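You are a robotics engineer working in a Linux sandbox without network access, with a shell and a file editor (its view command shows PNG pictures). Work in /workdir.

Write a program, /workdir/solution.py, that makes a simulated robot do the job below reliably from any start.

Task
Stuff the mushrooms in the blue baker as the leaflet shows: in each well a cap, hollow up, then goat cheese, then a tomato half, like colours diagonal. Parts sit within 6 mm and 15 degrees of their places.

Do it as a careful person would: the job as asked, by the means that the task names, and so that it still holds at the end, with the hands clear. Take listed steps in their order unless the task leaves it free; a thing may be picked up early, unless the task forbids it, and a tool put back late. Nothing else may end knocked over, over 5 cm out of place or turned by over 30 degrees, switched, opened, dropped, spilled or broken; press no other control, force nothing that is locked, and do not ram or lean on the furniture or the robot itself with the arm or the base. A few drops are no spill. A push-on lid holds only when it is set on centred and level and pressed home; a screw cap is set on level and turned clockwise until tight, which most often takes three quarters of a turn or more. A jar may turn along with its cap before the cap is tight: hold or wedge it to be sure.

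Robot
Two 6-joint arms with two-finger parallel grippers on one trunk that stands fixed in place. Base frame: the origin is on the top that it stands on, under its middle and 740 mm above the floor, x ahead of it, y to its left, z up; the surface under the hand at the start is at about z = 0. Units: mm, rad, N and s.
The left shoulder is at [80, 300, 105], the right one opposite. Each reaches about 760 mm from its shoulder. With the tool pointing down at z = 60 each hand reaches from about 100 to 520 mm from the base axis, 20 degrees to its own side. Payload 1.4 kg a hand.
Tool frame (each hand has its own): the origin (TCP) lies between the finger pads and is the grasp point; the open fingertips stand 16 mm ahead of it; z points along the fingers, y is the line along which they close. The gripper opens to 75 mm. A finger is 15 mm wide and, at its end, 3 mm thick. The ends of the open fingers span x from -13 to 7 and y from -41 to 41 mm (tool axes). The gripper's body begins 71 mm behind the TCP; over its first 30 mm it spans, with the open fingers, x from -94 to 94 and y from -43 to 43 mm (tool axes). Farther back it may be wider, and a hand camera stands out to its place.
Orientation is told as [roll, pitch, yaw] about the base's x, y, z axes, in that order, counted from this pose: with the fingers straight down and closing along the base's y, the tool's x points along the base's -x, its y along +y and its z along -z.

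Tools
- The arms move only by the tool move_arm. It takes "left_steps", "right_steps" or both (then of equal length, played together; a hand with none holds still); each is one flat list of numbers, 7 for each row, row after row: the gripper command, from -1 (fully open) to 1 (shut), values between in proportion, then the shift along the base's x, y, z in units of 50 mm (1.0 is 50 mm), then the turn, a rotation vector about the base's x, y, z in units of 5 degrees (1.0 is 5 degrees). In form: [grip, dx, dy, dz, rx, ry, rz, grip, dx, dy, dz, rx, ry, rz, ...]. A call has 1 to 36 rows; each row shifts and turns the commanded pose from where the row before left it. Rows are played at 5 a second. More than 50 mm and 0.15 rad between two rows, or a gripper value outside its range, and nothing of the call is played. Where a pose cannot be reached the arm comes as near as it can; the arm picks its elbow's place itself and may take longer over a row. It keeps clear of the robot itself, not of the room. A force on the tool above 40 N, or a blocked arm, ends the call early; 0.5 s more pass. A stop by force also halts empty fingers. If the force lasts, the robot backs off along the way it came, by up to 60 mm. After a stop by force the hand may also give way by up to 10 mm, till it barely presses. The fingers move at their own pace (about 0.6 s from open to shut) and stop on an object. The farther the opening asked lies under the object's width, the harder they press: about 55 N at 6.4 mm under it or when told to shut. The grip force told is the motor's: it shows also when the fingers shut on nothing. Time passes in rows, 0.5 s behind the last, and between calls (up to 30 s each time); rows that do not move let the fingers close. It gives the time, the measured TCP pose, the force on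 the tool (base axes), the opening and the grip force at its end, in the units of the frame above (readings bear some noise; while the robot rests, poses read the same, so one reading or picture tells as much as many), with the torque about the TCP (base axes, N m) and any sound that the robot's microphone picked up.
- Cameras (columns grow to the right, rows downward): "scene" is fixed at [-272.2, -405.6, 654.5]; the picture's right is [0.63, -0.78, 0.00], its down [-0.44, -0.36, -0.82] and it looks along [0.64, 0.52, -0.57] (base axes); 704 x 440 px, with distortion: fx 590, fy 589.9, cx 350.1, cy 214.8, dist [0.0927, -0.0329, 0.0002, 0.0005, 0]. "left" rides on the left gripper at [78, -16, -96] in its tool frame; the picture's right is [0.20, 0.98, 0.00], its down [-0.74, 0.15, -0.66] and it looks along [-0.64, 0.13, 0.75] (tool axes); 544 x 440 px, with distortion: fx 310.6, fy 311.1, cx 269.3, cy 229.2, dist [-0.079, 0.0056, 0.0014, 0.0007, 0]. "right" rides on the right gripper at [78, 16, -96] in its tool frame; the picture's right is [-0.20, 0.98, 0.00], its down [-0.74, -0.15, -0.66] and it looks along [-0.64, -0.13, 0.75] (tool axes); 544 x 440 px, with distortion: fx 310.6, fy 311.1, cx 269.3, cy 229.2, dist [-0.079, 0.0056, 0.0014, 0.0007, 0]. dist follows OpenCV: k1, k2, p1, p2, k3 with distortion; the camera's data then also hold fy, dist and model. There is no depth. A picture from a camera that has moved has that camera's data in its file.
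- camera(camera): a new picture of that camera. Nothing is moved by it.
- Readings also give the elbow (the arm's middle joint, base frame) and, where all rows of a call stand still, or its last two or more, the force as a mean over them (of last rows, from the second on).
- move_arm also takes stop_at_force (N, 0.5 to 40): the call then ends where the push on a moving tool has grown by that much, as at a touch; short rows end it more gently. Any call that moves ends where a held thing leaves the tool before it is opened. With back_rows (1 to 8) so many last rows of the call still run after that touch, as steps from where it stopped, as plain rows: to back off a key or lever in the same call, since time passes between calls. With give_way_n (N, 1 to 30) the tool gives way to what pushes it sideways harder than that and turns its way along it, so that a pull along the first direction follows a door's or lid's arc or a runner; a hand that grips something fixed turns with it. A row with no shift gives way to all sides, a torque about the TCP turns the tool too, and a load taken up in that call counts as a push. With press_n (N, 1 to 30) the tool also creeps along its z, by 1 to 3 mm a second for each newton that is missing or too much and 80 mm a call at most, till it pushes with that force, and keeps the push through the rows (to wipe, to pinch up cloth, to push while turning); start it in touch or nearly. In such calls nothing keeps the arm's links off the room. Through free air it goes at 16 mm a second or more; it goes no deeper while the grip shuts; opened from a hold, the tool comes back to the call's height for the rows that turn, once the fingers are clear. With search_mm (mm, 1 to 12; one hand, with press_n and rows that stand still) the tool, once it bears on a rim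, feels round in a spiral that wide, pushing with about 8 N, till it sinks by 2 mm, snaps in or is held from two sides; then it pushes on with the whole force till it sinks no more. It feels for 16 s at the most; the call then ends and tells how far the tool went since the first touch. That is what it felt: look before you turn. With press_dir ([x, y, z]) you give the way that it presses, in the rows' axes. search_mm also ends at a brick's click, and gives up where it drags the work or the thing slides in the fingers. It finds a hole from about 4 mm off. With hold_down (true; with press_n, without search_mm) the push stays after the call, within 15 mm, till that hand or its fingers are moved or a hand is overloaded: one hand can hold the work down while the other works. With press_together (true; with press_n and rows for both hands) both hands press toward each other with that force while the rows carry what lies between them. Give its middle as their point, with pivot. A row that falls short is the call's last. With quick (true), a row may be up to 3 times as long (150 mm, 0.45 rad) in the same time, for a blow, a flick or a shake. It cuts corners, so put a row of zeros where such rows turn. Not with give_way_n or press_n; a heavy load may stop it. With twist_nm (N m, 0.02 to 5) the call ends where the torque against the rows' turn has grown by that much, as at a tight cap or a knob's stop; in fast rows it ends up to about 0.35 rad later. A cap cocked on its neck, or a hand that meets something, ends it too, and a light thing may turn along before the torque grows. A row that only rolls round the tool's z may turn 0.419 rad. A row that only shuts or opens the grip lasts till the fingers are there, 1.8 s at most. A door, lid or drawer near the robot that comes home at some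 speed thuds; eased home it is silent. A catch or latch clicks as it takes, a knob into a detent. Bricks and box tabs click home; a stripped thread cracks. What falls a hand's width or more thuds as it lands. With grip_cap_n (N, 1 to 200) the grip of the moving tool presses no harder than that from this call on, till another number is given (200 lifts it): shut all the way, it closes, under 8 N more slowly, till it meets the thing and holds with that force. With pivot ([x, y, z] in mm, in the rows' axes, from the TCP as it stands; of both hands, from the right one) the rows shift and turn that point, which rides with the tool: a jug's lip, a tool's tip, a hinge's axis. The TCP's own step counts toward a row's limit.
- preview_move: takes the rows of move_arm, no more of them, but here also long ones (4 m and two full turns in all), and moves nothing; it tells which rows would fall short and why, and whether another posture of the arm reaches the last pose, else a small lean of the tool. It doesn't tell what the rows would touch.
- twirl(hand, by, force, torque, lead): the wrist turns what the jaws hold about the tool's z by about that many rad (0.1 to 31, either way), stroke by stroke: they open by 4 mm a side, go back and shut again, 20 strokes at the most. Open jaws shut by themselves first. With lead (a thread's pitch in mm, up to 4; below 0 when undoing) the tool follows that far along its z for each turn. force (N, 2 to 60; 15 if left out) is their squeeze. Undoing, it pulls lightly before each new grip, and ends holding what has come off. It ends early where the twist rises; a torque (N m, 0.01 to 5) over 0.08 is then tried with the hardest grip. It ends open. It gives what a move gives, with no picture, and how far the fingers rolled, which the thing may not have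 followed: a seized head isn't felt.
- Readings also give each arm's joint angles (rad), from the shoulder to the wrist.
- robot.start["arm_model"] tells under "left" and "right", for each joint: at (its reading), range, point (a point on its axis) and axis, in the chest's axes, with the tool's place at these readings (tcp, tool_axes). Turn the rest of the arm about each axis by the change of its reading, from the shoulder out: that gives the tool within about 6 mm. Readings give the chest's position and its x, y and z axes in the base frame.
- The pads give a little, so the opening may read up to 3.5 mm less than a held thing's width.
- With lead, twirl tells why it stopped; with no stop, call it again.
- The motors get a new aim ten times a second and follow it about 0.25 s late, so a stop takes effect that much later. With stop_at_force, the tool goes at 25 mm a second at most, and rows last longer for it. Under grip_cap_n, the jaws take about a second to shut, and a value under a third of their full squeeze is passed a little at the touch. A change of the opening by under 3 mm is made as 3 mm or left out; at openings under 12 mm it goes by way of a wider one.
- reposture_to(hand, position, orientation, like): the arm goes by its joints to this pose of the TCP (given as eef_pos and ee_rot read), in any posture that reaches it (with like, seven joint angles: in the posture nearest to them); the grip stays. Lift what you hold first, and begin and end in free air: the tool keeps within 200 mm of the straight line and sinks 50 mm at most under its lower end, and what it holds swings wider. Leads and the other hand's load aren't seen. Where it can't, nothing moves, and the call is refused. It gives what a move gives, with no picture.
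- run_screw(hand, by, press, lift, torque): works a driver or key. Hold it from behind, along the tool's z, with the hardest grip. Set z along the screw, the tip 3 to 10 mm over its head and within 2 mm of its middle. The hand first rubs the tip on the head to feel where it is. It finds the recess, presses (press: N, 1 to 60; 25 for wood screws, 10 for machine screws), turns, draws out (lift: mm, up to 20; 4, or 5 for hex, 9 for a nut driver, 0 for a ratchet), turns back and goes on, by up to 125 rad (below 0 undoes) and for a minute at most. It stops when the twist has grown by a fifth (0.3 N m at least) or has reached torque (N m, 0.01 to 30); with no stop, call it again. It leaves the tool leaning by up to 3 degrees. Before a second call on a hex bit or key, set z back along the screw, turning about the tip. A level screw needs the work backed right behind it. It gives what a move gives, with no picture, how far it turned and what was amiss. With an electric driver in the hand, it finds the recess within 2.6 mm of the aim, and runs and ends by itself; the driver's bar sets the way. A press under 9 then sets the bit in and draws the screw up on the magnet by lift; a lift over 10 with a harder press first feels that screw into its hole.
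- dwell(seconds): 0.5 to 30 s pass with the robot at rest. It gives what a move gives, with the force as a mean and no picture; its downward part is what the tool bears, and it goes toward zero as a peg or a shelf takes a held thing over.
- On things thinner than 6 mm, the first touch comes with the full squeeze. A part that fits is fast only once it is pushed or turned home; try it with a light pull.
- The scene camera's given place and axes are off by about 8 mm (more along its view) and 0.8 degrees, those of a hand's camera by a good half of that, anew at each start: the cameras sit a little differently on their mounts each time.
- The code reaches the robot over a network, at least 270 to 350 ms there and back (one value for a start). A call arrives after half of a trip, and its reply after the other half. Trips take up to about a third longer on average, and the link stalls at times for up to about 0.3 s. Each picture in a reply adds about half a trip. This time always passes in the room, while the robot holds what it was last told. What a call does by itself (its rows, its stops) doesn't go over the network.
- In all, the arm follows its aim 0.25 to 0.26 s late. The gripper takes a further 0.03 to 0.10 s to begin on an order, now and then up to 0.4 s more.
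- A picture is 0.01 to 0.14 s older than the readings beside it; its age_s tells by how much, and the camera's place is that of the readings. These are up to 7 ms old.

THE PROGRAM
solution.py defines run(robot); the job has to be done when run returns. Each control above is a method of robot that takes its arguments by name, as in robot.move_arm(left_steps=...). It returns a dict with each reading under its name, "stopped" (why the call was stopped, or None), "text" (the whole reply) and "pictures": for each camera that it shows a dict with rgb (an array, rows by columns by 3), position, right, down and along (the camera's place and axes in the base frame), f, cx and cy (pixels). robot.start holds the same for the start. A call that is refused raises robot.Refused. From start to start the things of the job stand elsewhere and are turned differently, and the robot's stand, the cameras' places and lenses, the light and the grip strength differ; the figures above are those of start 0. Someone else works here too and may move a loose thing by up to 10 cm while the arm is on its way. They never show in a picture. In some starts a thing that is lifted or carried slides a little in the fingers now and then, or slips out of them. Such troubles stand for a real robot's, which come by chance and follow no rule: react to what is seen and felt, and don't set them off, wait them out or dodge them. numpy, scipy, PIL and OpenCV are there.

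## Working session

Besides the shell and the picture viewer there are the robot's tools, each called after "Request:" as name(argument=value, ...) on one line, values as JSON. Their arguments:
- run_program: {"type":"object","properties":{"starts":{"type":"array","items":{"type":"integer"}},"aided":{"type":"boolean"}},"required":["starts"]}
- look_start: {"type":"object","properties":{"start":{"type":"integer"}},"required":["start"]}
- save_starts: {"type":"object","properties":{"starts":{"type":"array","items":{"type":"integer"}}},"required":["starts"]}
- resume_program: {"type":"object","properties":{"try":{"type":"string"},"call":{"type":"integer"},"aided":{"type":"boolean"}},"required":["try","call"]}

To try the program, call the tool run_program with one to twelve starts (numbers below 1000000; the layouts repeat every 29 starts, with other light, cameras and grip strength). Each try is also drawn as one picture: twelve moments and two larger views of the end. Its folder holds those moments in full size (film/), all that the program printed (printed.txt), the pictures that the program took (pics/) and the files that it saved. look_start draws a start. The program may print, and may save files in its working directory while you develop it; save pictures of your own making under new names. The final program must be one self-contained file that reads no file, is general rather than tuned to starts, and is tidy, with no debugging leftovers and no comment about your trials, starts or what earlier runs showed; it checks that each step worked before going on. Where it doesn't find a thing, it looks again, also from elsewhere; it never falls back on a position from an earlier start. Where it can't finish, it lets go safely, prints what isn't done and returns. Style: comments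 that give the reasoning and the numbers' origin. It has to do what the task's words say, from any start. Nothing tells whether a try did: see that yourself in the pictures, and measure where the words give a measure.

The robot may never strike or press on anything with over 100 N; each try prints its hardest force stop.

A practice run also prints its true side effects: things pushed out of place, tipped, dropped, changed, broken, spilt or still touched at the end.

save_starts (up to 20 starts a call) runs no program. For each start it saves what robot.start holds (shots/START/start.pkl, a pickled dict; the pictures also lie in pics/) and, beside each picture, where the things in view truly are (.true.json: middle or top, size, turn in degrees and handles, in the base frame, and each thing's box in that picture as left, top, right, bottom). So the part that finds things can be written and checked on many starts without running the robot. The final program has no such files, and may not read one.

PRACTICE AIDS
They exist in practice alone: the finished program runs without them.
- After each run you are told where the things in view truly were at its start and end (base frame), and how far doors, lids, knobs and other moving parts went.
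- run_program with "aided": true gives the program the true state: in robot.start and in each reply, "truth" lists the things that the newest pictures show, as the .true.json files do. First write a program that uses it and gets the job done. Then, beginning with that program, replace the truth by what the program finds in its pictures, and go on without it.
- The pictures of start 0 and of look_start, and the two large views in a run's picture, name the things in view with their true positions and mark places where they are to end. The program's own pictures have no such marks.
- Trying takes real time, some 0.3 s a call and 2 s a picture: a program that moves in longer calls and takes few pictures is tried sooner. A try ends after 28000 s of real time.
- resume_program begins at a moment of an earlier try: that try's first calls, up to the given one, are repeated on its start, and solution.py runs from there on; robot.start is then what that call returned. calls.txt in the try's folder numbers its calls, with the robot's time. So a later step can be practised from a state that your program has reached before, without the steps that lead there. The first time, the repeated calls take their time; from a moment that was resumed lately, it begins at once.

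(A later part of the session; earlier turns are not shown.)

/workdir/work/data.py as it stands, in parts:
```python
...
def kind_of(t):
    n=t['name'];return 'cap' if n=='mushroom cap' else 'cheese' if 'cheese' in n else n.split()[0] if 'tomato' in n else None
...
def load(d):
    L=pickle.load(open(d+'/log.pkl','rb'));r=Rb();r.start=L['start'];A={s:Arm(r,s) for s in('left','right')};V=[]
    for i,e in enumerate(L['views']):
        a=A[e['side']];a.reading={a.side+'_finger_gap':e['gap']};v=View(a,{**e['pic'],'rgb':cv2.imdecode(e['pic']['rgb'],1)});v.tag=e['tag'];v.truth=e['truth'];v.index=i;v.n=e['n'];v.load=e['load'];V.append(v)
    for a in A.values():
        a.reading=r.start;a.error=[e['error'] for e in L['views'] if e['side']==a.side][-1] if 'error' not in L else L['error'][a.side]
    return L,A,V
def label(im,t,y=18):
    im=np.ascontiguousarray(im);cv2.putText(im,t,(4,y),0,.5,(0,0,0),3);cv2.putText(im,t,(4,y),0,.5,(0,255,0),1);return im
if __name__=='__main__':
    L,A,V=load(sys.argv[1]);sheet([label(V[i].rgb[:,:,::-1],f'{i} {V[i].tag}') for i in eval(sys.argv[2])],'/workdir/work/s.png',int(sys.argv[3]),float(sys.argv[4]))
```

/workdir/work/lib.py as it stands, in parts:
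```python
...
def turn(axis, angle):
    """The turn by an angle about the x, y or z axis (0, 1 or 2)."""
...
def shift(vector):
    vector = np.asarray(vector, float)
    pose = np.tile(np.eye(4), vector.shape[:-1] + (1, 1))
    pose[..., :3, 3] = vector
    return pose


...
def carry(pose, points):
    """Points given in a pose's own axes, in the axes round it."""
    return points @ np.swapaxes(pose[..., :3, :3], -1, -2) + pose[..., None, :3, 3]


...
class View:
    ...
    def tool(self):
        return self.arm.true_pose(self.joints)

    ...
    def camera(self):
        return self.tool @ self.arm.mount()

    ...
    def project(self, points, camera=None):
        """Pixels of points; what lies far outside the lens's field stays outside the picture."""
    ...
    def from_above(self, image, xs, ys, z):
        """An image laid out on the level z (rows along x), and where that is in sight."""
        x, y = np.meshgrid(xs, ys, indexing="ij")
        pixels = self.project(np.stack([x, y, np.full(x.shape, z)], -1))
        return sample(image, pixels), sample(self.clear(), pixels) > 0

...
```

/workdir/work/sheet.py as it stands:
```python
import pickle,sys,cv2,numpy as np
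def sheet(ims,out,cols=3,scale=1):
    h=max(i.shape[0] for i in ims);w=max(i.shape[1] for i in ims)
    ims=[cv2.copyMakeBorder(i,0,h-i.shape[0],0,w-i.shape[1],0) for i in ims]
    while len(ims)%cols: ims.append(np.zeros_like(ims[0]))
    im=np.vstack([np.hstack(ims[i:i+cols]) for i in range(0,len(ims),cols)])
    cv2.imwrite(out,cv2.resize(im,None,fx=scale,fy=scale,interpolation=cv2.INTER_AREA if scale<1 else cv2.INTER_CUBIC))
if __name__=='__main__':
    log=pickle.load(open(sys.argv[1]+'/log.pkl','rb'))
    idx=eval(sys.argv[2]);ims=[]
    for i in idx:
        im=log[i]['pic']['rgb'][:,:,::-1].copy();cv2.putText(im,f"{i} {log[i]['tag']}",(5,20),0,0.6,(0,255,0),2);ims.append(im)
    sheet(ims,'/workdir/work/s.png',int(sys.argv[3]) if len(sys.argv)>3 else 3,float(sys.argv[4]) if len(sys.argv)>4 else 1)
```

Request:
run_program(starts=[14,33,38,41,44,46,50,53], aided=true)

```text
start 14: the program ran to its end; ended at 140 s after 85 calls; force stops 0; side effects: none; picture: runs/010_start14/film.png
truly, at the start (base frame, mm): blue mushroom baker middle [278.0, 218.0, 8.0], turned -88.0 degrees; mushroom cap middle [303.0, 584.0, 18.0], turned -10.0 degrees; goat cheese round middle [468.0, 103.0, 17.0], turned -159.0 degrees; red tomato half middle [364.0, 60.0, 18.0], turned -144.0 degrees; mushroom cap middle [443.0, 578.0, 18.0], turned 9.0 degrees; goat cheese round middle [283.0, -34.0, 17.0], turned -166.0 degrees; yellow tomato half middle [298.0, 65.0, 18.0], turned -63.0 degrees; goat cheese round middle [430.0, 304.0, 10.0], turned -92.0 degrees; yellow tomato half middle [373.0, -96.0, 11.0], turned -22.0 degrees; mushroom cap middle [354.0, 386.0, 18.0], turned -14.0 degrees; red tomato half middle [112.0, -57.0, 11.0], turned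 146.0 degrees; red-tied lamb shank middle [393.0, -337.0, 32.0], turned 0.0 degrees; yellow probe lead middle [377.0, -239.0, 2.0]; yellow-tied lamb shank middle [393.0, -405.0, 32.0], turned 0.0 degrees; red probe lead middle [377.0, -159.0, 2.0]; yellow probe middle [247.0, -260.0, 6.0], turned 90.0 degrees
truly, at the end (base frame, mm): blue mushroom baker middle [278.0, 218.0, 8.0], turned -88.0 degrees; mushroom cap middle [303.0, 584.0, 18.0], turned -10.0 degrees; goat cheese round middle [468.0, 103.0, 17.0], turned -159.0 degrees; red tomato half middle [364.0, 60.0, 18.0], turned -144.0 degrees; mushroom cap middle [443.0, 578.0, 18.0], turned 9.0 degrees; goat cheese round middle [283.0, -34.0, 17.0], turned -166.0 degrees; yellow tomato half middle [298.0, 65.0, 18.0], turned -63.0 degrees; mushroom cap middle [208.0, 503.0, 19.0], turned 175.0 degrees; goat cheese round middle [430.0, 304.0, 10.0], turned -92.0 degrees; mushroom cap middle [354.0, 386.0, 18.0], turned -14.0 degrees; red tomato half middle [112.0, -57.0, 11.0], turned 146.0 degrees; oven thermometer middle [232.0, -440.0, 16.0], turned -90.0 degrees; red-tied lamb shank middle [393.0, -337.0, 32.0], turned 0.0 degrees; yellow-tied lamb shank middle [393.0, -405.0, 32.0], turned 0.0 degrees; yellow probe middle [247.0, -260.0, 6.0], turned 90.0 degrees; small maple board middle [337.0, 487.0, 6.0], turned -77.0 degrees
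cal [0.39, 0.65, 0.44, 0.28, 0.7, 0.62, 0.86, 0.57, 0.73, 0.87, 0.55, 0.42, 0.53] [274.5 219. ]
cpu 7 views 40

start 33: the program ran to its end; ended at 167 s after 98 calls; force stops 0; side effects: none; picture: runs/010_start33/film.png
truly, at the start (base frame, mm): blue mushroom baker middle [331.0, 112.0, 8.0], turned -94.0 degrees; mushroom cap middle [417.0, 398.0, 24.0], turned 67.0 degrees; goat cheese round middle [84.0, -41.0, 10.0], turned -24.0 degrees; red tomato half middle [119.0, 64.0, 11.0], turned -41.0 degrees; mushroom cap middle [438.0, 201.0, 15.0], turned -65.0 degrees; goat cheese round middle [181.0, -240.0, 10.0], turned 126.0 degrees; yellow tomato half middle [238.0, -95.0, 18.0], turned 106.0 degrees; mushroom cap middle [289.0, 395.0, 24.0], turned 109.0 degrees; goat cheese round middle [447.0, -231.0, 10.0], turned 167.0 degrees; yellow tomato half middle [465.0, -166.0, 14.0], turned -151.0 degrees; mushroom cap middle [184.0, 326.0, 12.0], turned -172.0 degrees; goat cheese round middle [94.0, 121.0, 10.0], turned 140.0 degrees; red tomato half middle [139.0, -105.0, 11.0], turned -34.0 degrees; small maple board middle [345.0, 319.0, 6.0], turned -94.0 degrees; red probe lead middle [377.0, -309.0, 2.0]; yellow probe lead middle [377.0, -389.0, 2.0]
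truly, at the end (base frame, mm): blue mushroom baker middle [331.0, 112.0, 8.0], turned -94.0 degrees; mushroom cap middle [417.0, 398.0, 24.0], turned 67.0 degrees; goat cheese round middle [84.0, -41.0, 10.0], turned -24.0 degrees; red tomato half middle [119.0, 64.0, 11.0], turned -41.0 degrees; mushroom cap middle [438.0, 201.0, 15.0], turned -65.0 degrees; goat cheese round middle [181.0, -240.0, 10.0], turned 126.0 degrees; yellow tomato half middle [238.0, -95.0, 18.0], turned 106.0 degrees; mushroom cap middle [289.0, 395.0, 24.0], turned 109.0 degrees; goat cheese round middle [447.0, -231.0, 10.0], turned 167.0 degrees; yellow tomato half middle [465.0, -166.0, 14.0], turned -151.0 degrees; goat cheese round middle [94.0, 121.0, 10.0], turned 140.0 degrees; red tomato half middle [139.0, -105.0, 11.0], turned -34.0 degrees; small maple board middle [345.0, 319.0, 6.0], turned -94.0 degrees; yellow plug middle [231.0, -370.0, 6.0], turned 90.0 degrees; red probe middle [247.0, -330.0, 6.0], turned 90.0 degrees; yellow probe middle [247.0, -410.0, 6.0], turned 90.0 degrees
cal [0.99, 0.38, 0.34, 0.31, 0.47, 0.94, 0.83, 0.52, 0.63, 0.4, 0.7, 0.4, 0.54] [329.8 112.1]
cpu 7 views 45

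start 38: the program ran to its end; ended at 149 s after 91 calls; force stops 0; side effects: none; picture: runs/010_start38/film.png
truly, at the start (base frame, mm): blue mushroom baker middle [338.0, 182.0, 8.0], turned -90.0 degrees; mushroom cap middle [367.0, 469.0, 24.0], turned -26.0 degrees; goat cheese round middle [194.0, 156.0, 10.0], turned 7.0 degrees; red tomato half middle [293.0, -155.0, 11.0], turned -21.0 degrees; mushroom cap middle [456.0, 228.0, 17.0], turned -83.0 degrees; goat cheese round middle [226.0, -42.0, 17.0], turned -89.0 degrees; yellow tomato half middle [79.0, 72.0, 11.0], turned 126.0 degrees; mushroom cap middle [250.0, 519.0, 12.0], turned 82.0 degrees; goat cheese round middle [309.0, 44.0, 17.0], turned 143.0 degrees; yellow tomato half middle [190.0, 19.0, 15.0], turned 38.0 degrees; mushroom cap middle [182.0, 375.0, 12.0], turned -117.0 degrees; goat cheese round middle [408.0, 22.0, 17.0], turned -154.0 degrees; red tomato half middle [126.0, 193.0, 11.0], turned 47.0 degrees; yellow probe lead middle [377.0, -289.0, 2.0]; red-tied lamb shank middle [393.0, -387.0, 32.0], turned 0.0 degrees; red probe lead middle [377.0, -209.0, 2.0]
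truly, at the end (base frame, mm): blue mushroom baker middle [338.0, 182.0, 8.0], turned -90.0 degrees; mushroom cap middle [367.0, 469.0, 24.0], turned -26.0 degrees; goat cheese round middle [194.0, 156.0, 10.0], turned 7.0 degrees; mushroom cap middle [456.0, 228.0, 17.0], turned -83.0 degrees; goat cheese round middle [226.0, -42.0, 17.0], turned -89.0 degrees; yellow tomato half middle [79.0, 72.0, 11.0], turned 126.0 degrees; mushroom cap middle [250.0, 519.0, 12.0], turned 82.0 degrees; goat cheese round middle [309.0, 44.0, 17.0], turned 143.0 degrees; yellow tomato half middle [190.0, 19.0, 15.0], turned 38.0 degrees; mushroom cap middle [182.0, 375.0, 12.0], turned -117.0 degrees; goat cheese round middle [408.0, 22.0, 17.0], turned -154.0 degrees; red tomato half middle [126.0, 193.0, 11.0], turned 47.0 degrees; yellow probe middle [247.0, -310.0, 6.0], turned 90.0 degrees; small maple board middle [325.0, 385.0, 6.0], turned -89.0 degrees; yellow plug middle [231.0, -270.0, 6.0], turned 90.0 degrees; red-tied lamb shank middle [393.0, -387.0, 32.0], turned 0.0 degrees
cal [0.33, 0.49, 0.55, 0.32, 0.57, 0.82, 0.55, 0.58, 0.65, 0.36, 0.39] [337.1 184.5]
cpu 7 views 43

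start 41: the program ran to its end; ended at 166 s after 98 calls; force stops 0; side effects: none; picture: runs/010_start41/film.png
truly, at the start (base frame, mm): blue mushroom baker middle [294.0, 181.0, 8.0], turned -83.0 degrees; goat cheese round middle [463.0, -140.0, 10.0], turned -61.0 degrees; red tomato half middle [221.0, 15.0, 18.0], turned 130.0 degrees; mushroom cap middle [171.0, 218.0, 16.0], turned -97.0 degrees; goat cheese round middle [306.0, -71.0, 17.0], turned 96.0 degrees; yellow tomato half middle [395.0, 15.0, 18.0], turned 155.0 degrees; mushroom cap middle [273.0, 354.0, 24.0], turned -32.0 degrees; goat cheese round middle [92.0, 40.0, 10.0], turned 132.0 degrees; yellow tomato half middle [399.0, -135.0, 11.0], turned -13.0 degrees; mushroom cap middle [177.0, 355.0, 12.0], turned -101.0 degrees; goat cheese round middle [98.0, -96.0, 10.0], turned -13.0 degrees; red tomato half middle [243.0, -117.0, 11.0], turned 163.0 degrees; yellow probe lead middle [327.0, -289.0, 2.0]; red-tied lamb shank middle [343.0, -387.0, 32.0], turned 0.0 degrees; small maple board middle [320.0, 397.0, 6.0], turned -93.0 degrees; red probe lead middle [327.0, -209.0, 2.0]
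truly, at the end (base frame, mm): blue mushroom baker middle [294.0, 181.0, 8.0], turned -83.0 degrees; mushroom cap middle [183.0, 450.0, 12.0], turned -19.0 degrees; goat cheese round middle [463.0, -140.0, 10.0], turned -61.0 degrees; red tomato half middle [221.0, 15.0, 18.0], turned 130.0 degrees; mushroom cap middle [171.0, 218.0, 16.0], turned -97.0 degrees; goat cheese round middle [306.0, -71.0, 17.0], turned 96.0 degrees; yellow tomato half middle [395.0, 15.0, 18.0], turned 155.0 degrees; mushroom cap middle [273.0, 354.0, 24.0], turned -32.0 degrees; goat cheese round middle [92.0, 40.0, 10.0], turned 132.0 degrees; yellow tomato half middle [399.0, -135.0, 11.0], turned -13.0 degrees; mushroom cap middle [177.0, 355.0, 12.0], turned -101.0 degrees; goat cheese round middle [98.0, -96.0, 10.0], turned -13.0 degrees; red tomato half middle [243.0, -117.0, 11.0], turned 163.0 degrees; red-tied lamb shank middle [343.0, -387.0, 32.0], turned 0.0 degrees; small maple board middle [320.0, 397.0, 6.0], turned -93.0 degrees; yellow probe middle [197.0, -310.0, 6.0], turned 90.0 degrees
cal [0.53, 0.49, 0.57, 0.43, 1.02, 0.45, 0.77, 0.45, 0.79, 0.64, 0.74, 0.68, 0.38] [292.2 181.9]
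cpu 7 views 45

start 44: the program ran to its end; ended at 152 s after 93 calls; force stops 0; side effects: none; picture: runs/010_start44/film.png
truly, at the start (base frame, mm): blue mushroom baker middle [363.0, 84.0, 8.0], turned -92.0 degrees; mushroom cap middle [166.0, 225.0, 12.0], turned 117.0 degrees; goat cheese round middle [55.0, -111.0, 10.0], turned -99.0 degrees; red tomato half middle [305.0, -138.0, 18.0], turned -11.0 degrees; mushroom cap middle [362.0, 301.0, 24.0], turned 173.0 degrees; goat cheese round middle [190.0, -143.0, 15.0], turned 103.0 degrees; yellow tomato half middle [426.0, -138.0, 18.0], turned -153.0 degrees; mushroom cap middle [286.0, 405.0, 16.0], turned 38.0 degrees; goat cheese round middle [205.0, 28.0, 10.0], turned 160.0 degrees; yellow tomato half middle [394.0, -217.0, 11.0], turned 174.0 degrees; mushroom cap middle [495.0, 340.0, 15.0], turned -97.0 degrees; goat cheese round middle [526.0, -212.0, 10.0], turned 32.0 degrees; red tomato half middle [115.0, 17.0, 11.0], turned 80.0 degrees; small maple board middle [357.0, 291.0, 6.0], turned -93.0 degrees; red probe lead middle [377.0, -309.0, 2.0]; yellow probe lead middle [377.0, -389.0, 2.0]
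truly, at the end (base frame, mm): blue mushroom baker middle [363.0, 84.0, 8.0], turned -92.0 degrees; mushroom cap middle [166.0, 225.0, 12.0], turned 117.0 degrees; goat cheese round middle [55.0, -111.0, 10.0], turned -99.0 degrees; red tomato half middle [392.0, -90.0, 18.0], turned -5.0 degrees; mushroom cap middle [362.0, 301.0, 24.0], turned 173.0 degrees; goat cheese round middle [190.0, -143.0, 15.0], turned 103.0 degrees; yellow tomato half middle [426.0, -138.0, 18.0], turned -153.0 degrees; mushroom cap middle [286.0, 405.0, 16.0], turned 38.0 degrees; goat cheese round middle [205.0, 28.0, 10.0], turned 160.0 degrees; yellow tomato half middle [394.0, -217.0, 11.0], turned 174.0 degrees; mushroom cap middle [495.0, 340.0, 15.0], turned -97.0 degrees; goat cheese round middle [526.0, -212.0, 10.0], turned 32.0 degrees; red tomato half middle [115.0, 17.0, 11.0], turned 80.0 degrees; yellow plug middle [231.0, -370.0, 6.0], turned 90.0 degrees; red probe middle [247.0, -330.0, 6.0], turned 90.0 degrees; yellow probe middle [247.0, -410.0, 6.0], turned 90.0 degrees
cal [0.28, 0.47, 0.39, 0.7, 0.52, 0.77, 1.14, 0.42, 0.42, 0.42, 0.5] [359.1  83.2]
cpu 7 views 44

start 46: the program ran to its end; ended at 164 s after 98 calls; force stops 0; side effects: none; picture: runs/010_start46/film.png
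truly, at the start (base frame, mm): blue mushroom baker middle [330.0, 280.0, 8.0], turned -90.0 degrees; mushroom cap middle [135.0, 415.0, 12.0], turned 45.0 degrees; goat cheese round middle [501.0, -29.0, 10.0], turned 85.0 degrees; red tomato half middle [442.0, 81.0, 18.0], turned -123.0 degrees; mushroom cap middle [435.0, 209.0, 16.0], turned -70.0 degrees; yellow tomato half middle [384.0, 105.0, 18.0], turned 122.0 degrees; mushroom cap middle [115.0, 497.0, 18.0], turned -68.0 degrees; goat cheese round middle [384.0, -40.0, 10.0], turned 60.0 degrees; yellow tomato half middle [280.0, 128.0, 18.0], turned -96.0 degrees; mushroom cap middle [331.0, 480.0, 24.0], turned 0.0 degrees; goat cheese round middle [170.0, 275.0, 10.0], turned -124.0 degrees; red tomato half middle [92.0, 21.0, 11.0], turned -125.0 degrees; red-tied lamb shank middle [393.0, -287.0, 32.0], turned 0.0 degrees; yellow-tied lamb shank middle [393.0, -355.0, 32.0], turned 0.0 degrees; roasting tin middle [390.0, -390.0, 14.0], turned -90.0 degrees; green-tied lamb shank middle [393.0, -423.0, 32.0], turned 0.0 degrees
truly, at the end (base frame, mm): blue mushroom baker middle [330.0, 280.0, 8.0], turned -90.0 degrees; mushroom cap middle [135.0, 415.0, 12.0], turned 45.0 degrees; goat cheese round middle [501.0, -29.0, 10.0], turned 85.0 degrees; red tomato half middle [442.0, 81.0, 18.0], turned -123.0 degrees; mushroom cap middle [435.0, 209.0, 16.0], turned -70.0 degrees; goat cheese round middle [168.0, 336.0, 10.0], turned 10.0 degrees; yellow tomato half middle [384.0, 105.0, 18.0], turned 122.0 degrees; mushroom cap middle [115.0, 497.0, 18.0], turned -68.0 degrees; goat cheese round middle [384.0, -40.0, 10.0], turned 60.0 degrees; yellow tomato half middle [280.0, 128.0, 18.0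], turned -96.0 degrees; mushroom cap middle [331.0, 480.0, 24.0], turned 0.0 degrees; goat cheese round middle [170.0, 275.0, 10.0], turned -124.0 degrees; red tomato half middle [92.0, 21.0, 11.0], turned -125.0 degrees; oven thermometer middle [232.0, -390.0, 16.0], turned -90.0 degrees; yellow-tied lamb shank middle [393.0, -355.0, 32.0], turned 0.0 degrees; green-tied lamb shank middle [393.0, -423.0, 32.0], turned 0.0 degrees
cal [1.06, 0.49, 0.31, 0.37, 0.47, 0.86, 1.0, 0.79, 0.68, 0.54, 0.69, 0.44, 0.55] [328.5 280.7]
cpu 7 views 42

start 50: the program ran to its end; ended at 155 s after 89 calls; force stops 0; side effects: none; picture: runs/010_start50/film.png
truly, at the start (base frame, mm): blue mushroom baker middle [325.0, 176.0, 8.0], turned -89.0 degrees; mushroom cap middle [220.0, 268.0, 15.0], turned 165.0 degrees; goat cheese round middle [112.0, -130.0, 10.0], turned 159.0 degrees; red tomato half middle [459.0, -40.0, 18.0], turned 161.0 degrees; mushroom cap middle [442.0, 357.0, 18.0], turned 23.0 degrees; goat cheese round middle [578.0, -42.0, 10.0], turned -48.0 degrees; yellow tomato half middle [109.0, -2.0, 11.0], turned -102.0 degrees; mushroom cap middle [181.0, 489.0, 12.0], turned -75.0 degrees; goat cheese round middle [327.0, -82.0, 17.0], turned 27.0 degrees; yellow tomato half middle [373.0, -154.0, 11.0], turned 74.0 degrees; mushroom cap middle [200.0, 70.0, 16.0], turned 117.0 degrees; goat cheese round middle [489.0, -154.0, 10.0], turned 43.0 degrees; red tomato half middle [406.0, -73.0, 18.0], turned -110.0 degrees; yellow probe lead middle [377.0, -289.0, 2.0]; red-tied lamb shank middle [393.0, -387.0, 32.0], turned 0.0 degrees; red probe lead middle [377.0, -209.0, 2.0]
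truly, at the end (base frame, mm): blue mushroom baker middle [325.0, 176.0, 8.0], turned -89.0 degrees; mushroom cap middle [220.0, 268.0, 15.0], turned 165.0 degrees; goat cheese round middle [112.0, -130.0, 10.0], turned 159.0 degrees; red tomato half middle [459.0, -40.0, 18.0], turned 161.0 degrees; mushroom cap middle [442.0, 357.0, 18.0], turned 23.0 degrees; goat cheese round middle [578.0, -42.0, 10.0], turned -48.0 degrees; yellow tomato half middle [109.0, -2.0, 11.0], turned -102.0 degrees; mushroom cap middle [181.0, 489.0, 12.0], turned -75.0 degrees; goat cheese round middle [327.0, -82.0, 17.0], turned 27.0 degrees; yellow tomato half middle [373.0, -154.0, 11.0], turned 74.0 degrees; mushroom cap middle [200.0, 70.0, 16.0], turned 117.0 degrees; goat cheese round middle [489.0, -154.0, 10.0], turned 43.0 degrees; red tomato half middle [406.0, -73.0, 18.0], turned -110.0 degrees; yellow probe middle [247.0, -310.0, 6.0], turned 90.0 degrees; small maple board middle [306.0, 394.0, 6.0], turned -78.0 degrees; red-tied lamb shank middle [393.0, -387.0, 32.0], turned 0.0 degrees
cal [0.71, 0.38, 0.44, 0.41, 0.51, 0.67, 0.83, 0.38, 0.3, 0.25, 0.5] [323.8 175.4]
cpu 7 views 43

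start 53: the program ran to its end; ended at 152 s after 87 calls; force stops 0; side effects: none; picture: runs/010_start53/film.png
truly, at the start (base frame, mm): blue mushroom baker middle [330.0, 180.0, 8.0], turned -90.0 degrees; mushroom cap middle [361.0, 477.0, 24.0], turned -169.0 degrees; goat cheese round middle [516.0, -112.0, 10.0], turned -33.0 degrees; red tomato half middle [183.0, -55.0, 14.0], turned -169.0 degrees; mushroom cap middle [326.0, 297.0, 19.0], turned -23.0 degrees; goat cheese round middle [285.0, -5.0, 17.0], turned -62.0 degrees; yellow tomato half middle [115.0, 176.0, 11.0], turned 158.0 degrees; mushroom cap middle [225.0, 247.0, 17.0], turned -140.0 degrees; goat cheese round middle [460.0, 33.0, 17.0], turned -42.0 degrees; yellow tomato half middle [256.0, -92.0, 15.0], turned -126.0 degrees; mushroom cap middle [483.0, 440.0, 12.0], turned -92.0 degrees; goat cheese round middle [334.0, -96.0, 14.0], turned -171.0 degrees; red tomato half middle [146.0, 83.0, 11.0], turned 54.0 degrees; yellow probe lead middle [377.0, -289.0, 2.0]; red-tied lamb shank middle [393.0, -387.0, 32.0], turned 0.0 degrees; red probe lead middle [377.0, -209.0, 2.0]
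truly, at the end (base frame, mm): blue mushroom baker middle [330.0, 180.0, 8.0], turned -90.0 degrees; mushroom cap middle [361.0, 477.0, 24.0], turned -169.0 degrees; goat cheese round middle [516.0, -112.0, 10.0], turned -33.0 degrees; red tomato half middle [183.0, -55.0, 14.0], turned -169.0 degrees; mushroom cap middle [326.0, 297.0, 19.0], turned -23.0 degrees; goat cheese round middle [285.0, -5.0, 17.0], turned -62.0 degrees; yellow tomato half middle [115.0, 176.0, 11.0], turned 158.0 degrees; mushroom cap middle [225.0, 247.0, 17.0], turned -140.0 degrees; goat cheese round middle [460.0, 33.0, 17.0], turned -42.0 degrees; yellow tomato half middle [256.0, -92.0, 15.0], turned -126.0 degrees; mushroom cap middle [483.0, 440.0, 12.0], turned -92.0 degrees; goat cheese round middle [334.0, -96.0, 14.0], turned -171.0 degrees; red tomato half middle [146.0, 83.0, 11.0], turned 54.0 degrees; small maple board middle [341.0, 396.0, 6.0], turned -94.0 degrees; yellow probe middle [247.0, -310.0, 6.0], turned 90.0 degrees; red-tied lamb shank middle [393.0, -387.0, 32.0], turned 0.0 degrees
cal [0.35, 0.4, 0.34, 0.41, 0.51, 0.67, 0.63, 0.63, 0.9, 0.71, 0.37, 0.81, 0.71] [328.  180.6]
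cpu 7 views 42
```

```bash
cd /workdir && cat runs/010*/notes.txt | head; python3 - <<'EOF'
import sys;sys.path.insert(0,'work')
from data import *
L,A,V=load('runs/010_start44')
for v in V[20:36]: print(v.index,v.tag,v.arm.side,v.tool[:3,3].round(),[t['centre'] for t in v.truth if kind_of(t)=='red' and t['centre'][0]>200])
ims=[]
xs,ys=np.arange(720,-20,-2.5),np.arange(720,-420,-2.5)
for d in sorted(glob.glob('runs/010*')):
    L,A,V=load(d);best=np.zeros((len(xs),len(ys)));M=np.zeros(best.shape+(3,),np.uint8);x,y=np.meshgrid(xs,ys,indexing='ij')
    for v in V:
        if v.tag!='survey': continue
        im,seen=v.from_above(v.rgb,xs,ys,0);c=v.camera[:3,3];w=seen*c[2]/np.sqrt((x-c[0])**2+(y-c[1])**2+c[2]**2)
        M[w>best]=im[w>best];best=np.maximum(best,w)
    ims.append(label(M[:,:,::-1],d[9:]))
sheet(ims,'work/s.png',3,1.35)
EOF
```

```text
SHORT 74 6: the arm would meet the robot's body; short by 4.0 mm and 0.07 rad)
right_eef_pos: [260.6, -360.9, 148.1]
right_ee_rot: [-0.007, -0.098, -0.295]
right_ft_force: [-0.5, 0.6, -0.6]
right_torque: [-0.020 survey right [353.  14. 132.] [[305.0, -138.0, 18.0]]
21 far right [ 381. -264.  134.] [[305.0, -138.0, 18.0]]
22 hover right [ 387. -222.   68.] [[305.0, -138.0, 18.0]]
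23 far right [ 482. -265.  122.] [[305.0, -138.0, 18.0]]
24 far right [ 208. -179.   88.] [[305.0, -138.0, 18.0]]
25 hover right [ 185. -146.   76.] [[305.0, -138.0, 18.0]]
26 far right [ 302. -179.   93.] [[305.0, -138.0, 18.0]]
27 hover right [ 302. -141.   73.] [[392.0, -90.0, 18.0]]
28 far right [ 419. -178.   91.] [[392.0, -90.0, 18.0]]
29 hover right [ 424. -142.   74.] [[392.0, -90.0, 18.0]]
30 far right [  92. -121.   81.] [[392.0, -90.0, 18.0]]
31 hover right [  51. -113.   74.] [[392.0, -90.0, 18.0]]
32 far left [150.  32.  81.] [[392.0, -90.0, 18.0]]
33 hover left [113.  15.  65.] [[392.0, -90.0, 18.0]]
34 far left [235.  51.  79.] [[392.0, -90.0, 18.0]]
35 hover left [204.  27.  73.] [[392.0, -90.0, 18.0]]
```

View /workdir/work/s.png

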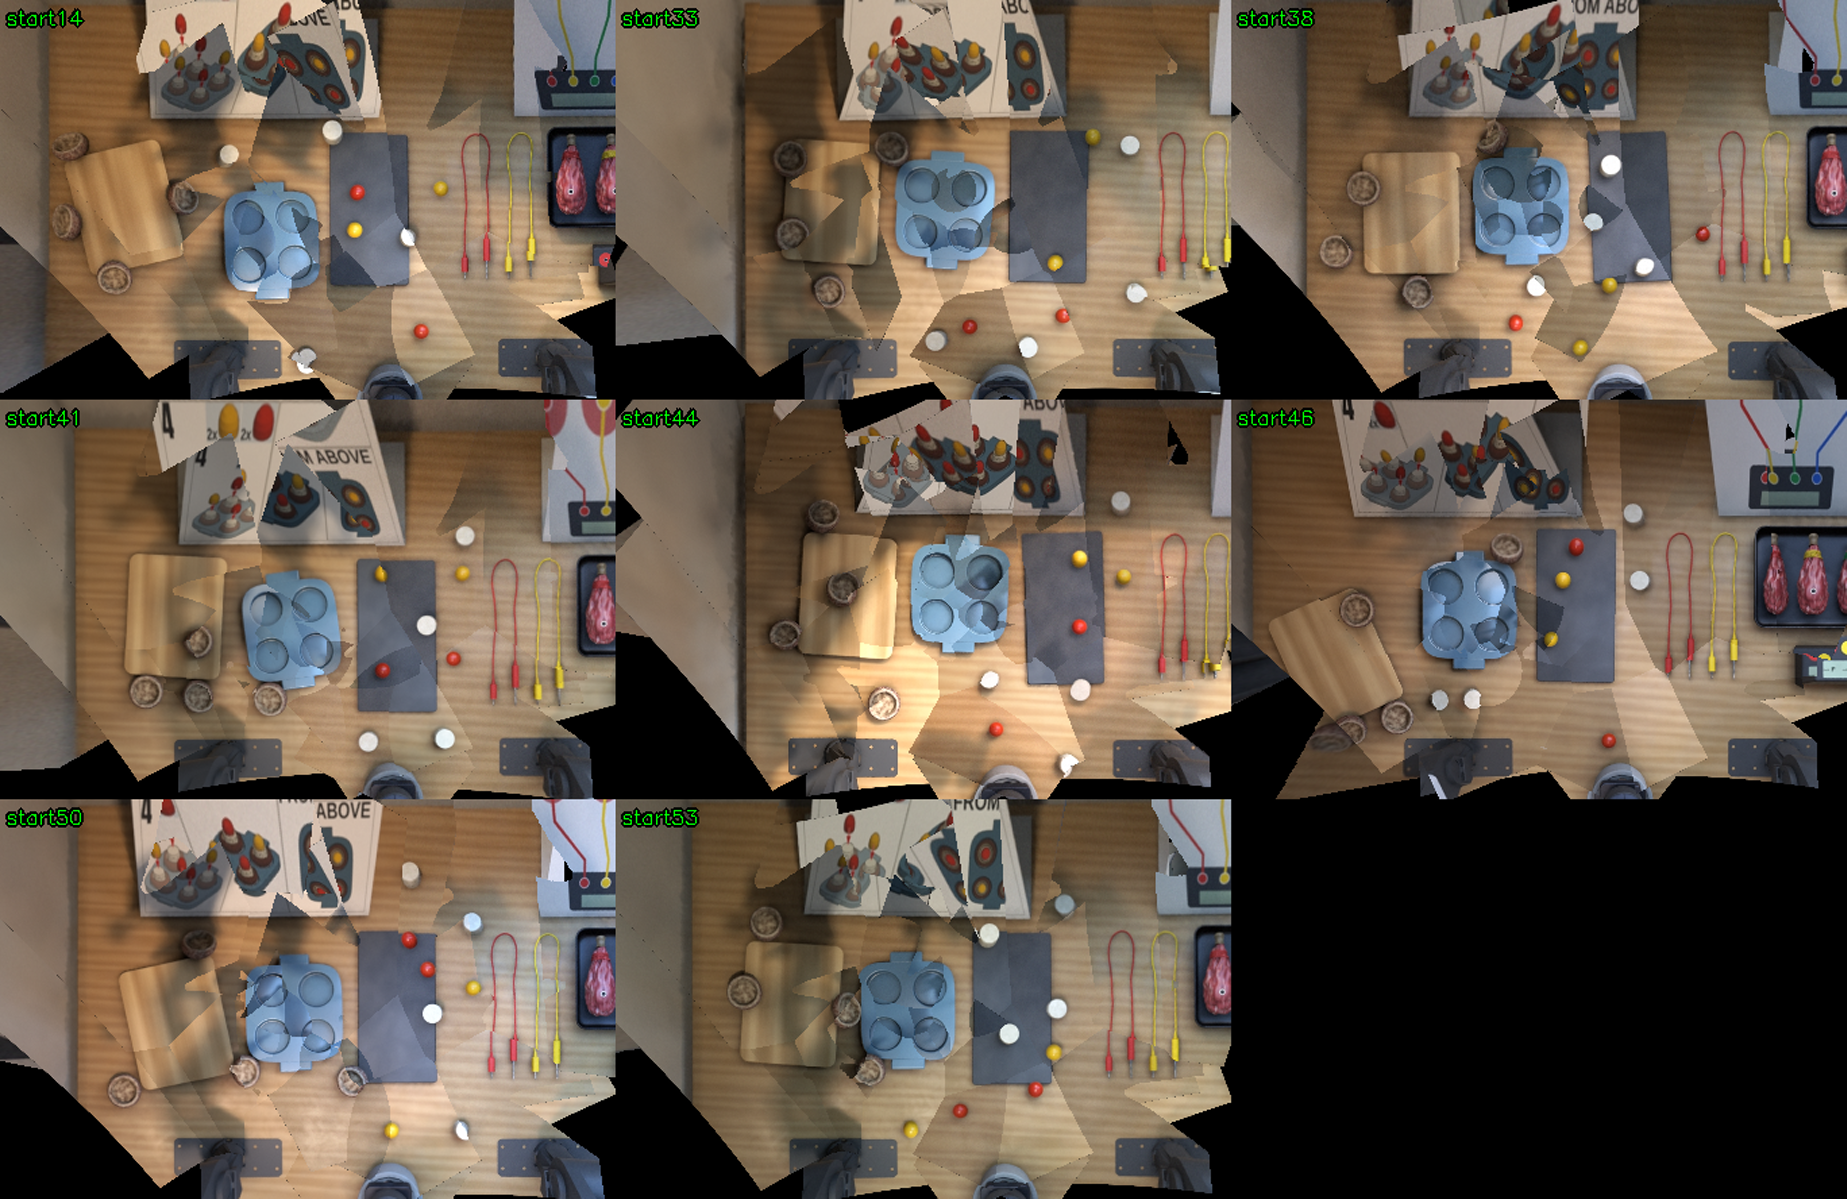

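```bash
cd /workdir && cat >> work/data.py <<'EOF'
def gauge(L):
    b=[t for t in L['start']['truth'] if 'baker' in t['name']][0];B=L['baker']
    return B@inv(shift([*b['centre'][:2],0])@turn(2,np.radians(b['yaw']+90)*.5+.5*np.arctan2(B[1,0],B[0,0])))
def truths(v,G):
    return [(kind_of(t),carry(G,np.array([t['centre']],float))[0],t) for t in v.truth if kind_of(t)]
def crop(v,p,mm,size=200,gamma=True):
    uv=v.project(p[None])[0];h=mm*310/((p-v.camera[:3,3])@v.camera[:3,2]);k=size/(2*h)
    M=np.array([[k,0,size/2-k*uv[0]],[0,k,size/2-k*uv[1]]]);im=cv2.warpAffine(v.rgb,M,(size,size),flags=cv2.INTER_CUBIC)[:,:,::-1]
    if gamma: im=np.clip(im*(190/max(np.percentile(im[size//4:-size//4,size//4:-size//4],90),30)),0,255).astype(np.uint8)
    return np.ascontiguousarray(im),M
def target(v,G):
    T=truths(v,G);return min(T,key=lambda t:norm(t[1][:2]-v.tool[:2,3]) if v.tag=='hover' else norm(v.project(t[1][None])[0]-[269,126])) if T else None
EOF
python3 - <<'EOF'
s=open('/workdir/work/data.py').read();i=s.index("if __name__");j=s.index("def gauge")
open('/workdir/work/data.py','w').write(s[:i]+s[j:]+s[i:j])
import sys;sys.path.insert(0,'work')
from data import *
ims=[]
for d in sorted(glob.glob('runs/010*')):
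    L,A,V=load(d);G=gauge(L)
    for v in V:
        if v.tag in('far','hover'):
            k,p,t=target(v,G)
            if k=='cap': ims.append(label(crop(v,p,45)[0],f"{d[14:]}/{v.index} t{t['tilt']}"))
sheet(ims,'work/s.png',9,1)
EOF
```

```text
(no output)
```

View /workdir/work/s.png

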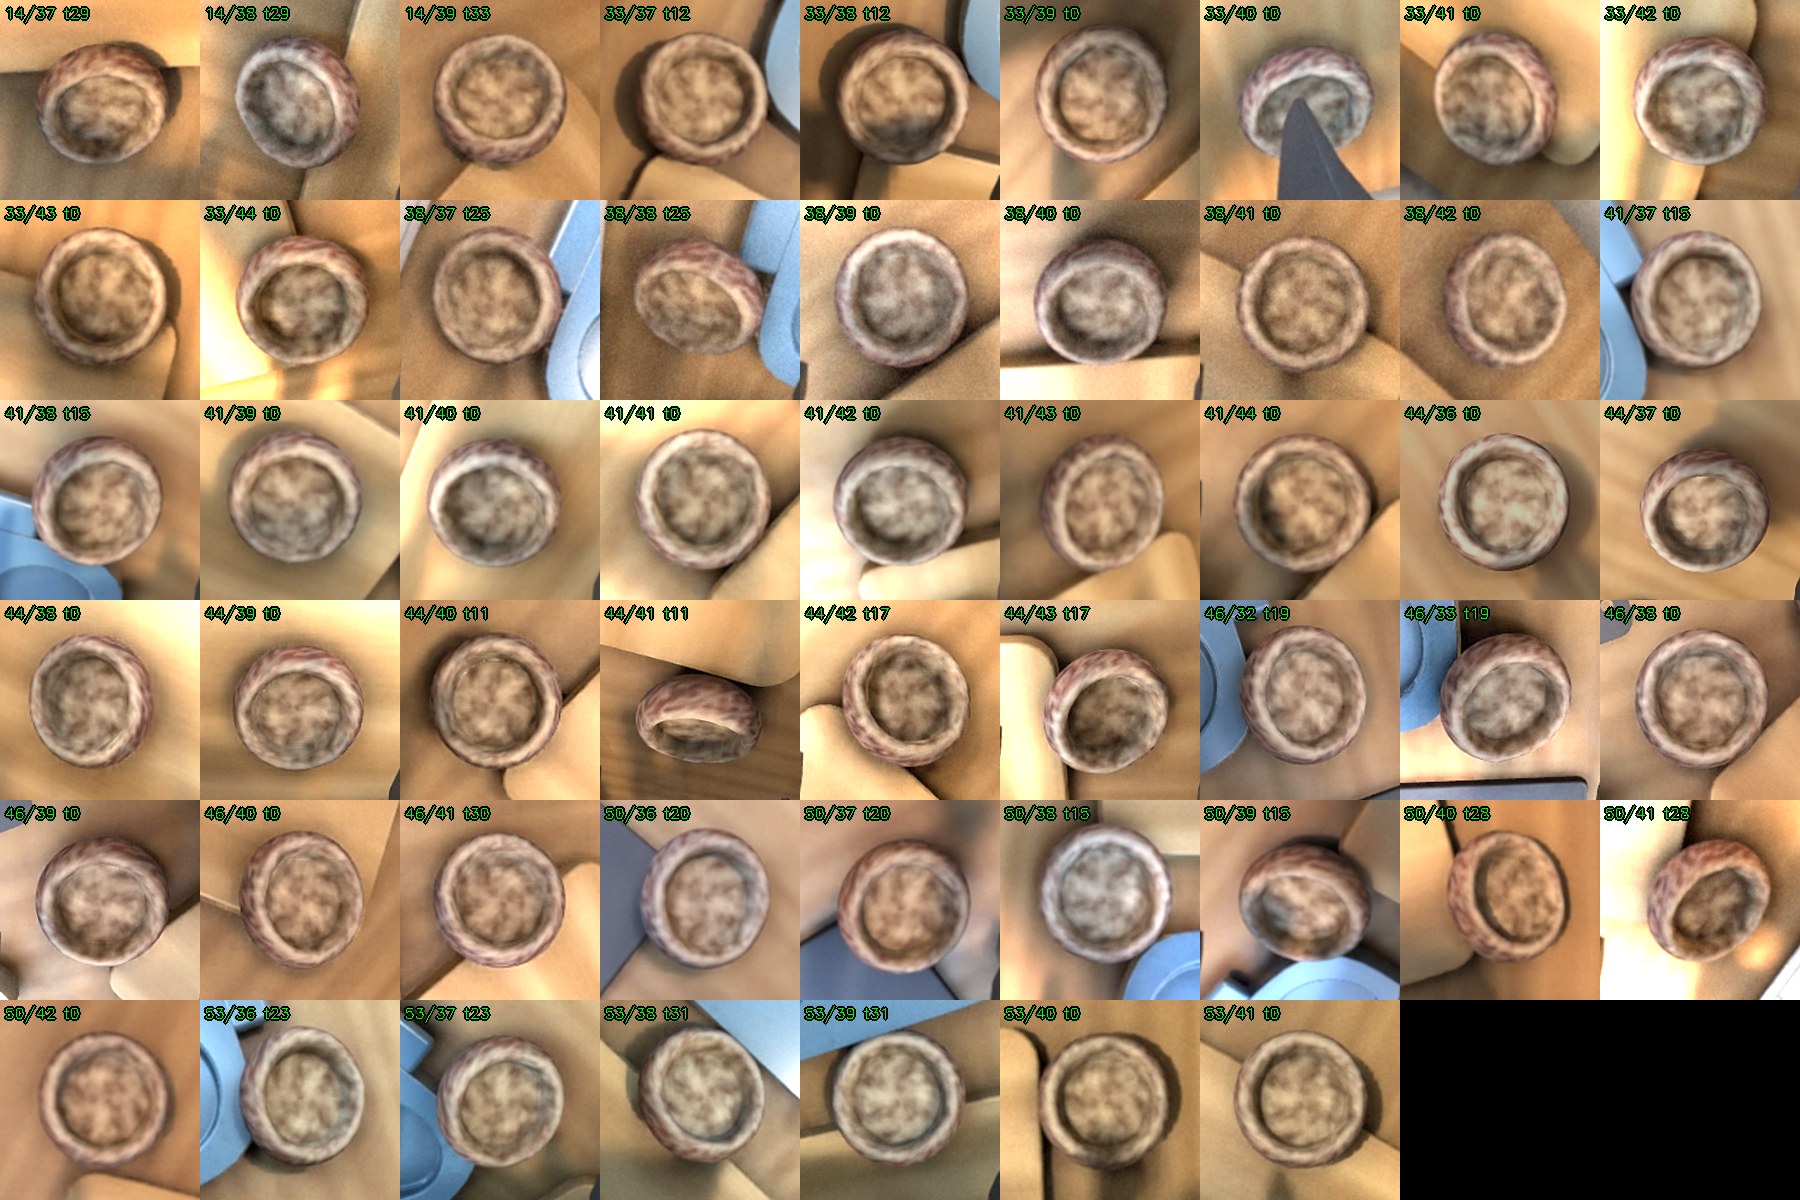

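```bash
cd /workdir && ls src work && wc -l src/*.py work/*.py
```

```text
src:
00_head.py
10_geometry.py
20_view.py
30_arm.py
40_baker.py
50_parts.py
60_room.py
70_job.py

work:
base.py
bfit.py
build.py
cal.pkl
cam.py
data.py
devlog.py
e1.py
e2.py
e3.py
fake.py
g1.py
kin.py
leaf.png
lib.py
m0.png
m1.png
m2.png
m3.png
m4.png
mont.py
s.png
sheet.py
t1.py
t10.py
t11.py
t12.py
t13.py
t14.py
t14b.py
t15.py
t16.py
t17.py
t2.py
t3.py
t4.py
t5.py
t6.py
t7.py
t8.py
t9.py
tab.py
     7 src/00_head.py
    74 src/10_geometry.py
   116 src/20_view.py
   163 src/30_arm.py
   156 src/40_baker.py
    34 src/50_parts.py
   149 src/60_room.py
   109 src/70_job.py
    65 work/base.py
    83 work/bfit.py
     6 work/build.py
    23 work/cam.py
    30 work/data.py
    36 work/devlog.py
    26 work/e1.py
    34 work/e2.py
    27 work/e3.py
    20 work/fake.py
    25 work/g1.py
    21 work/kin.py
   808 work/lib.py
    12 work/mont.py
    13 work/sheet.py
    13 work/t1.py
     9 work/t10.py
    35 work/t11.py
    18 work/t12.py
    19 work/t13.py
    31 work/t14.py
     3 work/t14b.py
    26 work/t15.py
    37 work/t16.py
     8 work/t17.py
    14 work/t2.py
    26 work/t3.py
    13 work/t4.py
    26 work/t5.py
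    39 work/t6.py
    10 work/t7.py
    64 work/t8.py
    37 work/t9.py
    18 work/tab.py
  2483 total
```

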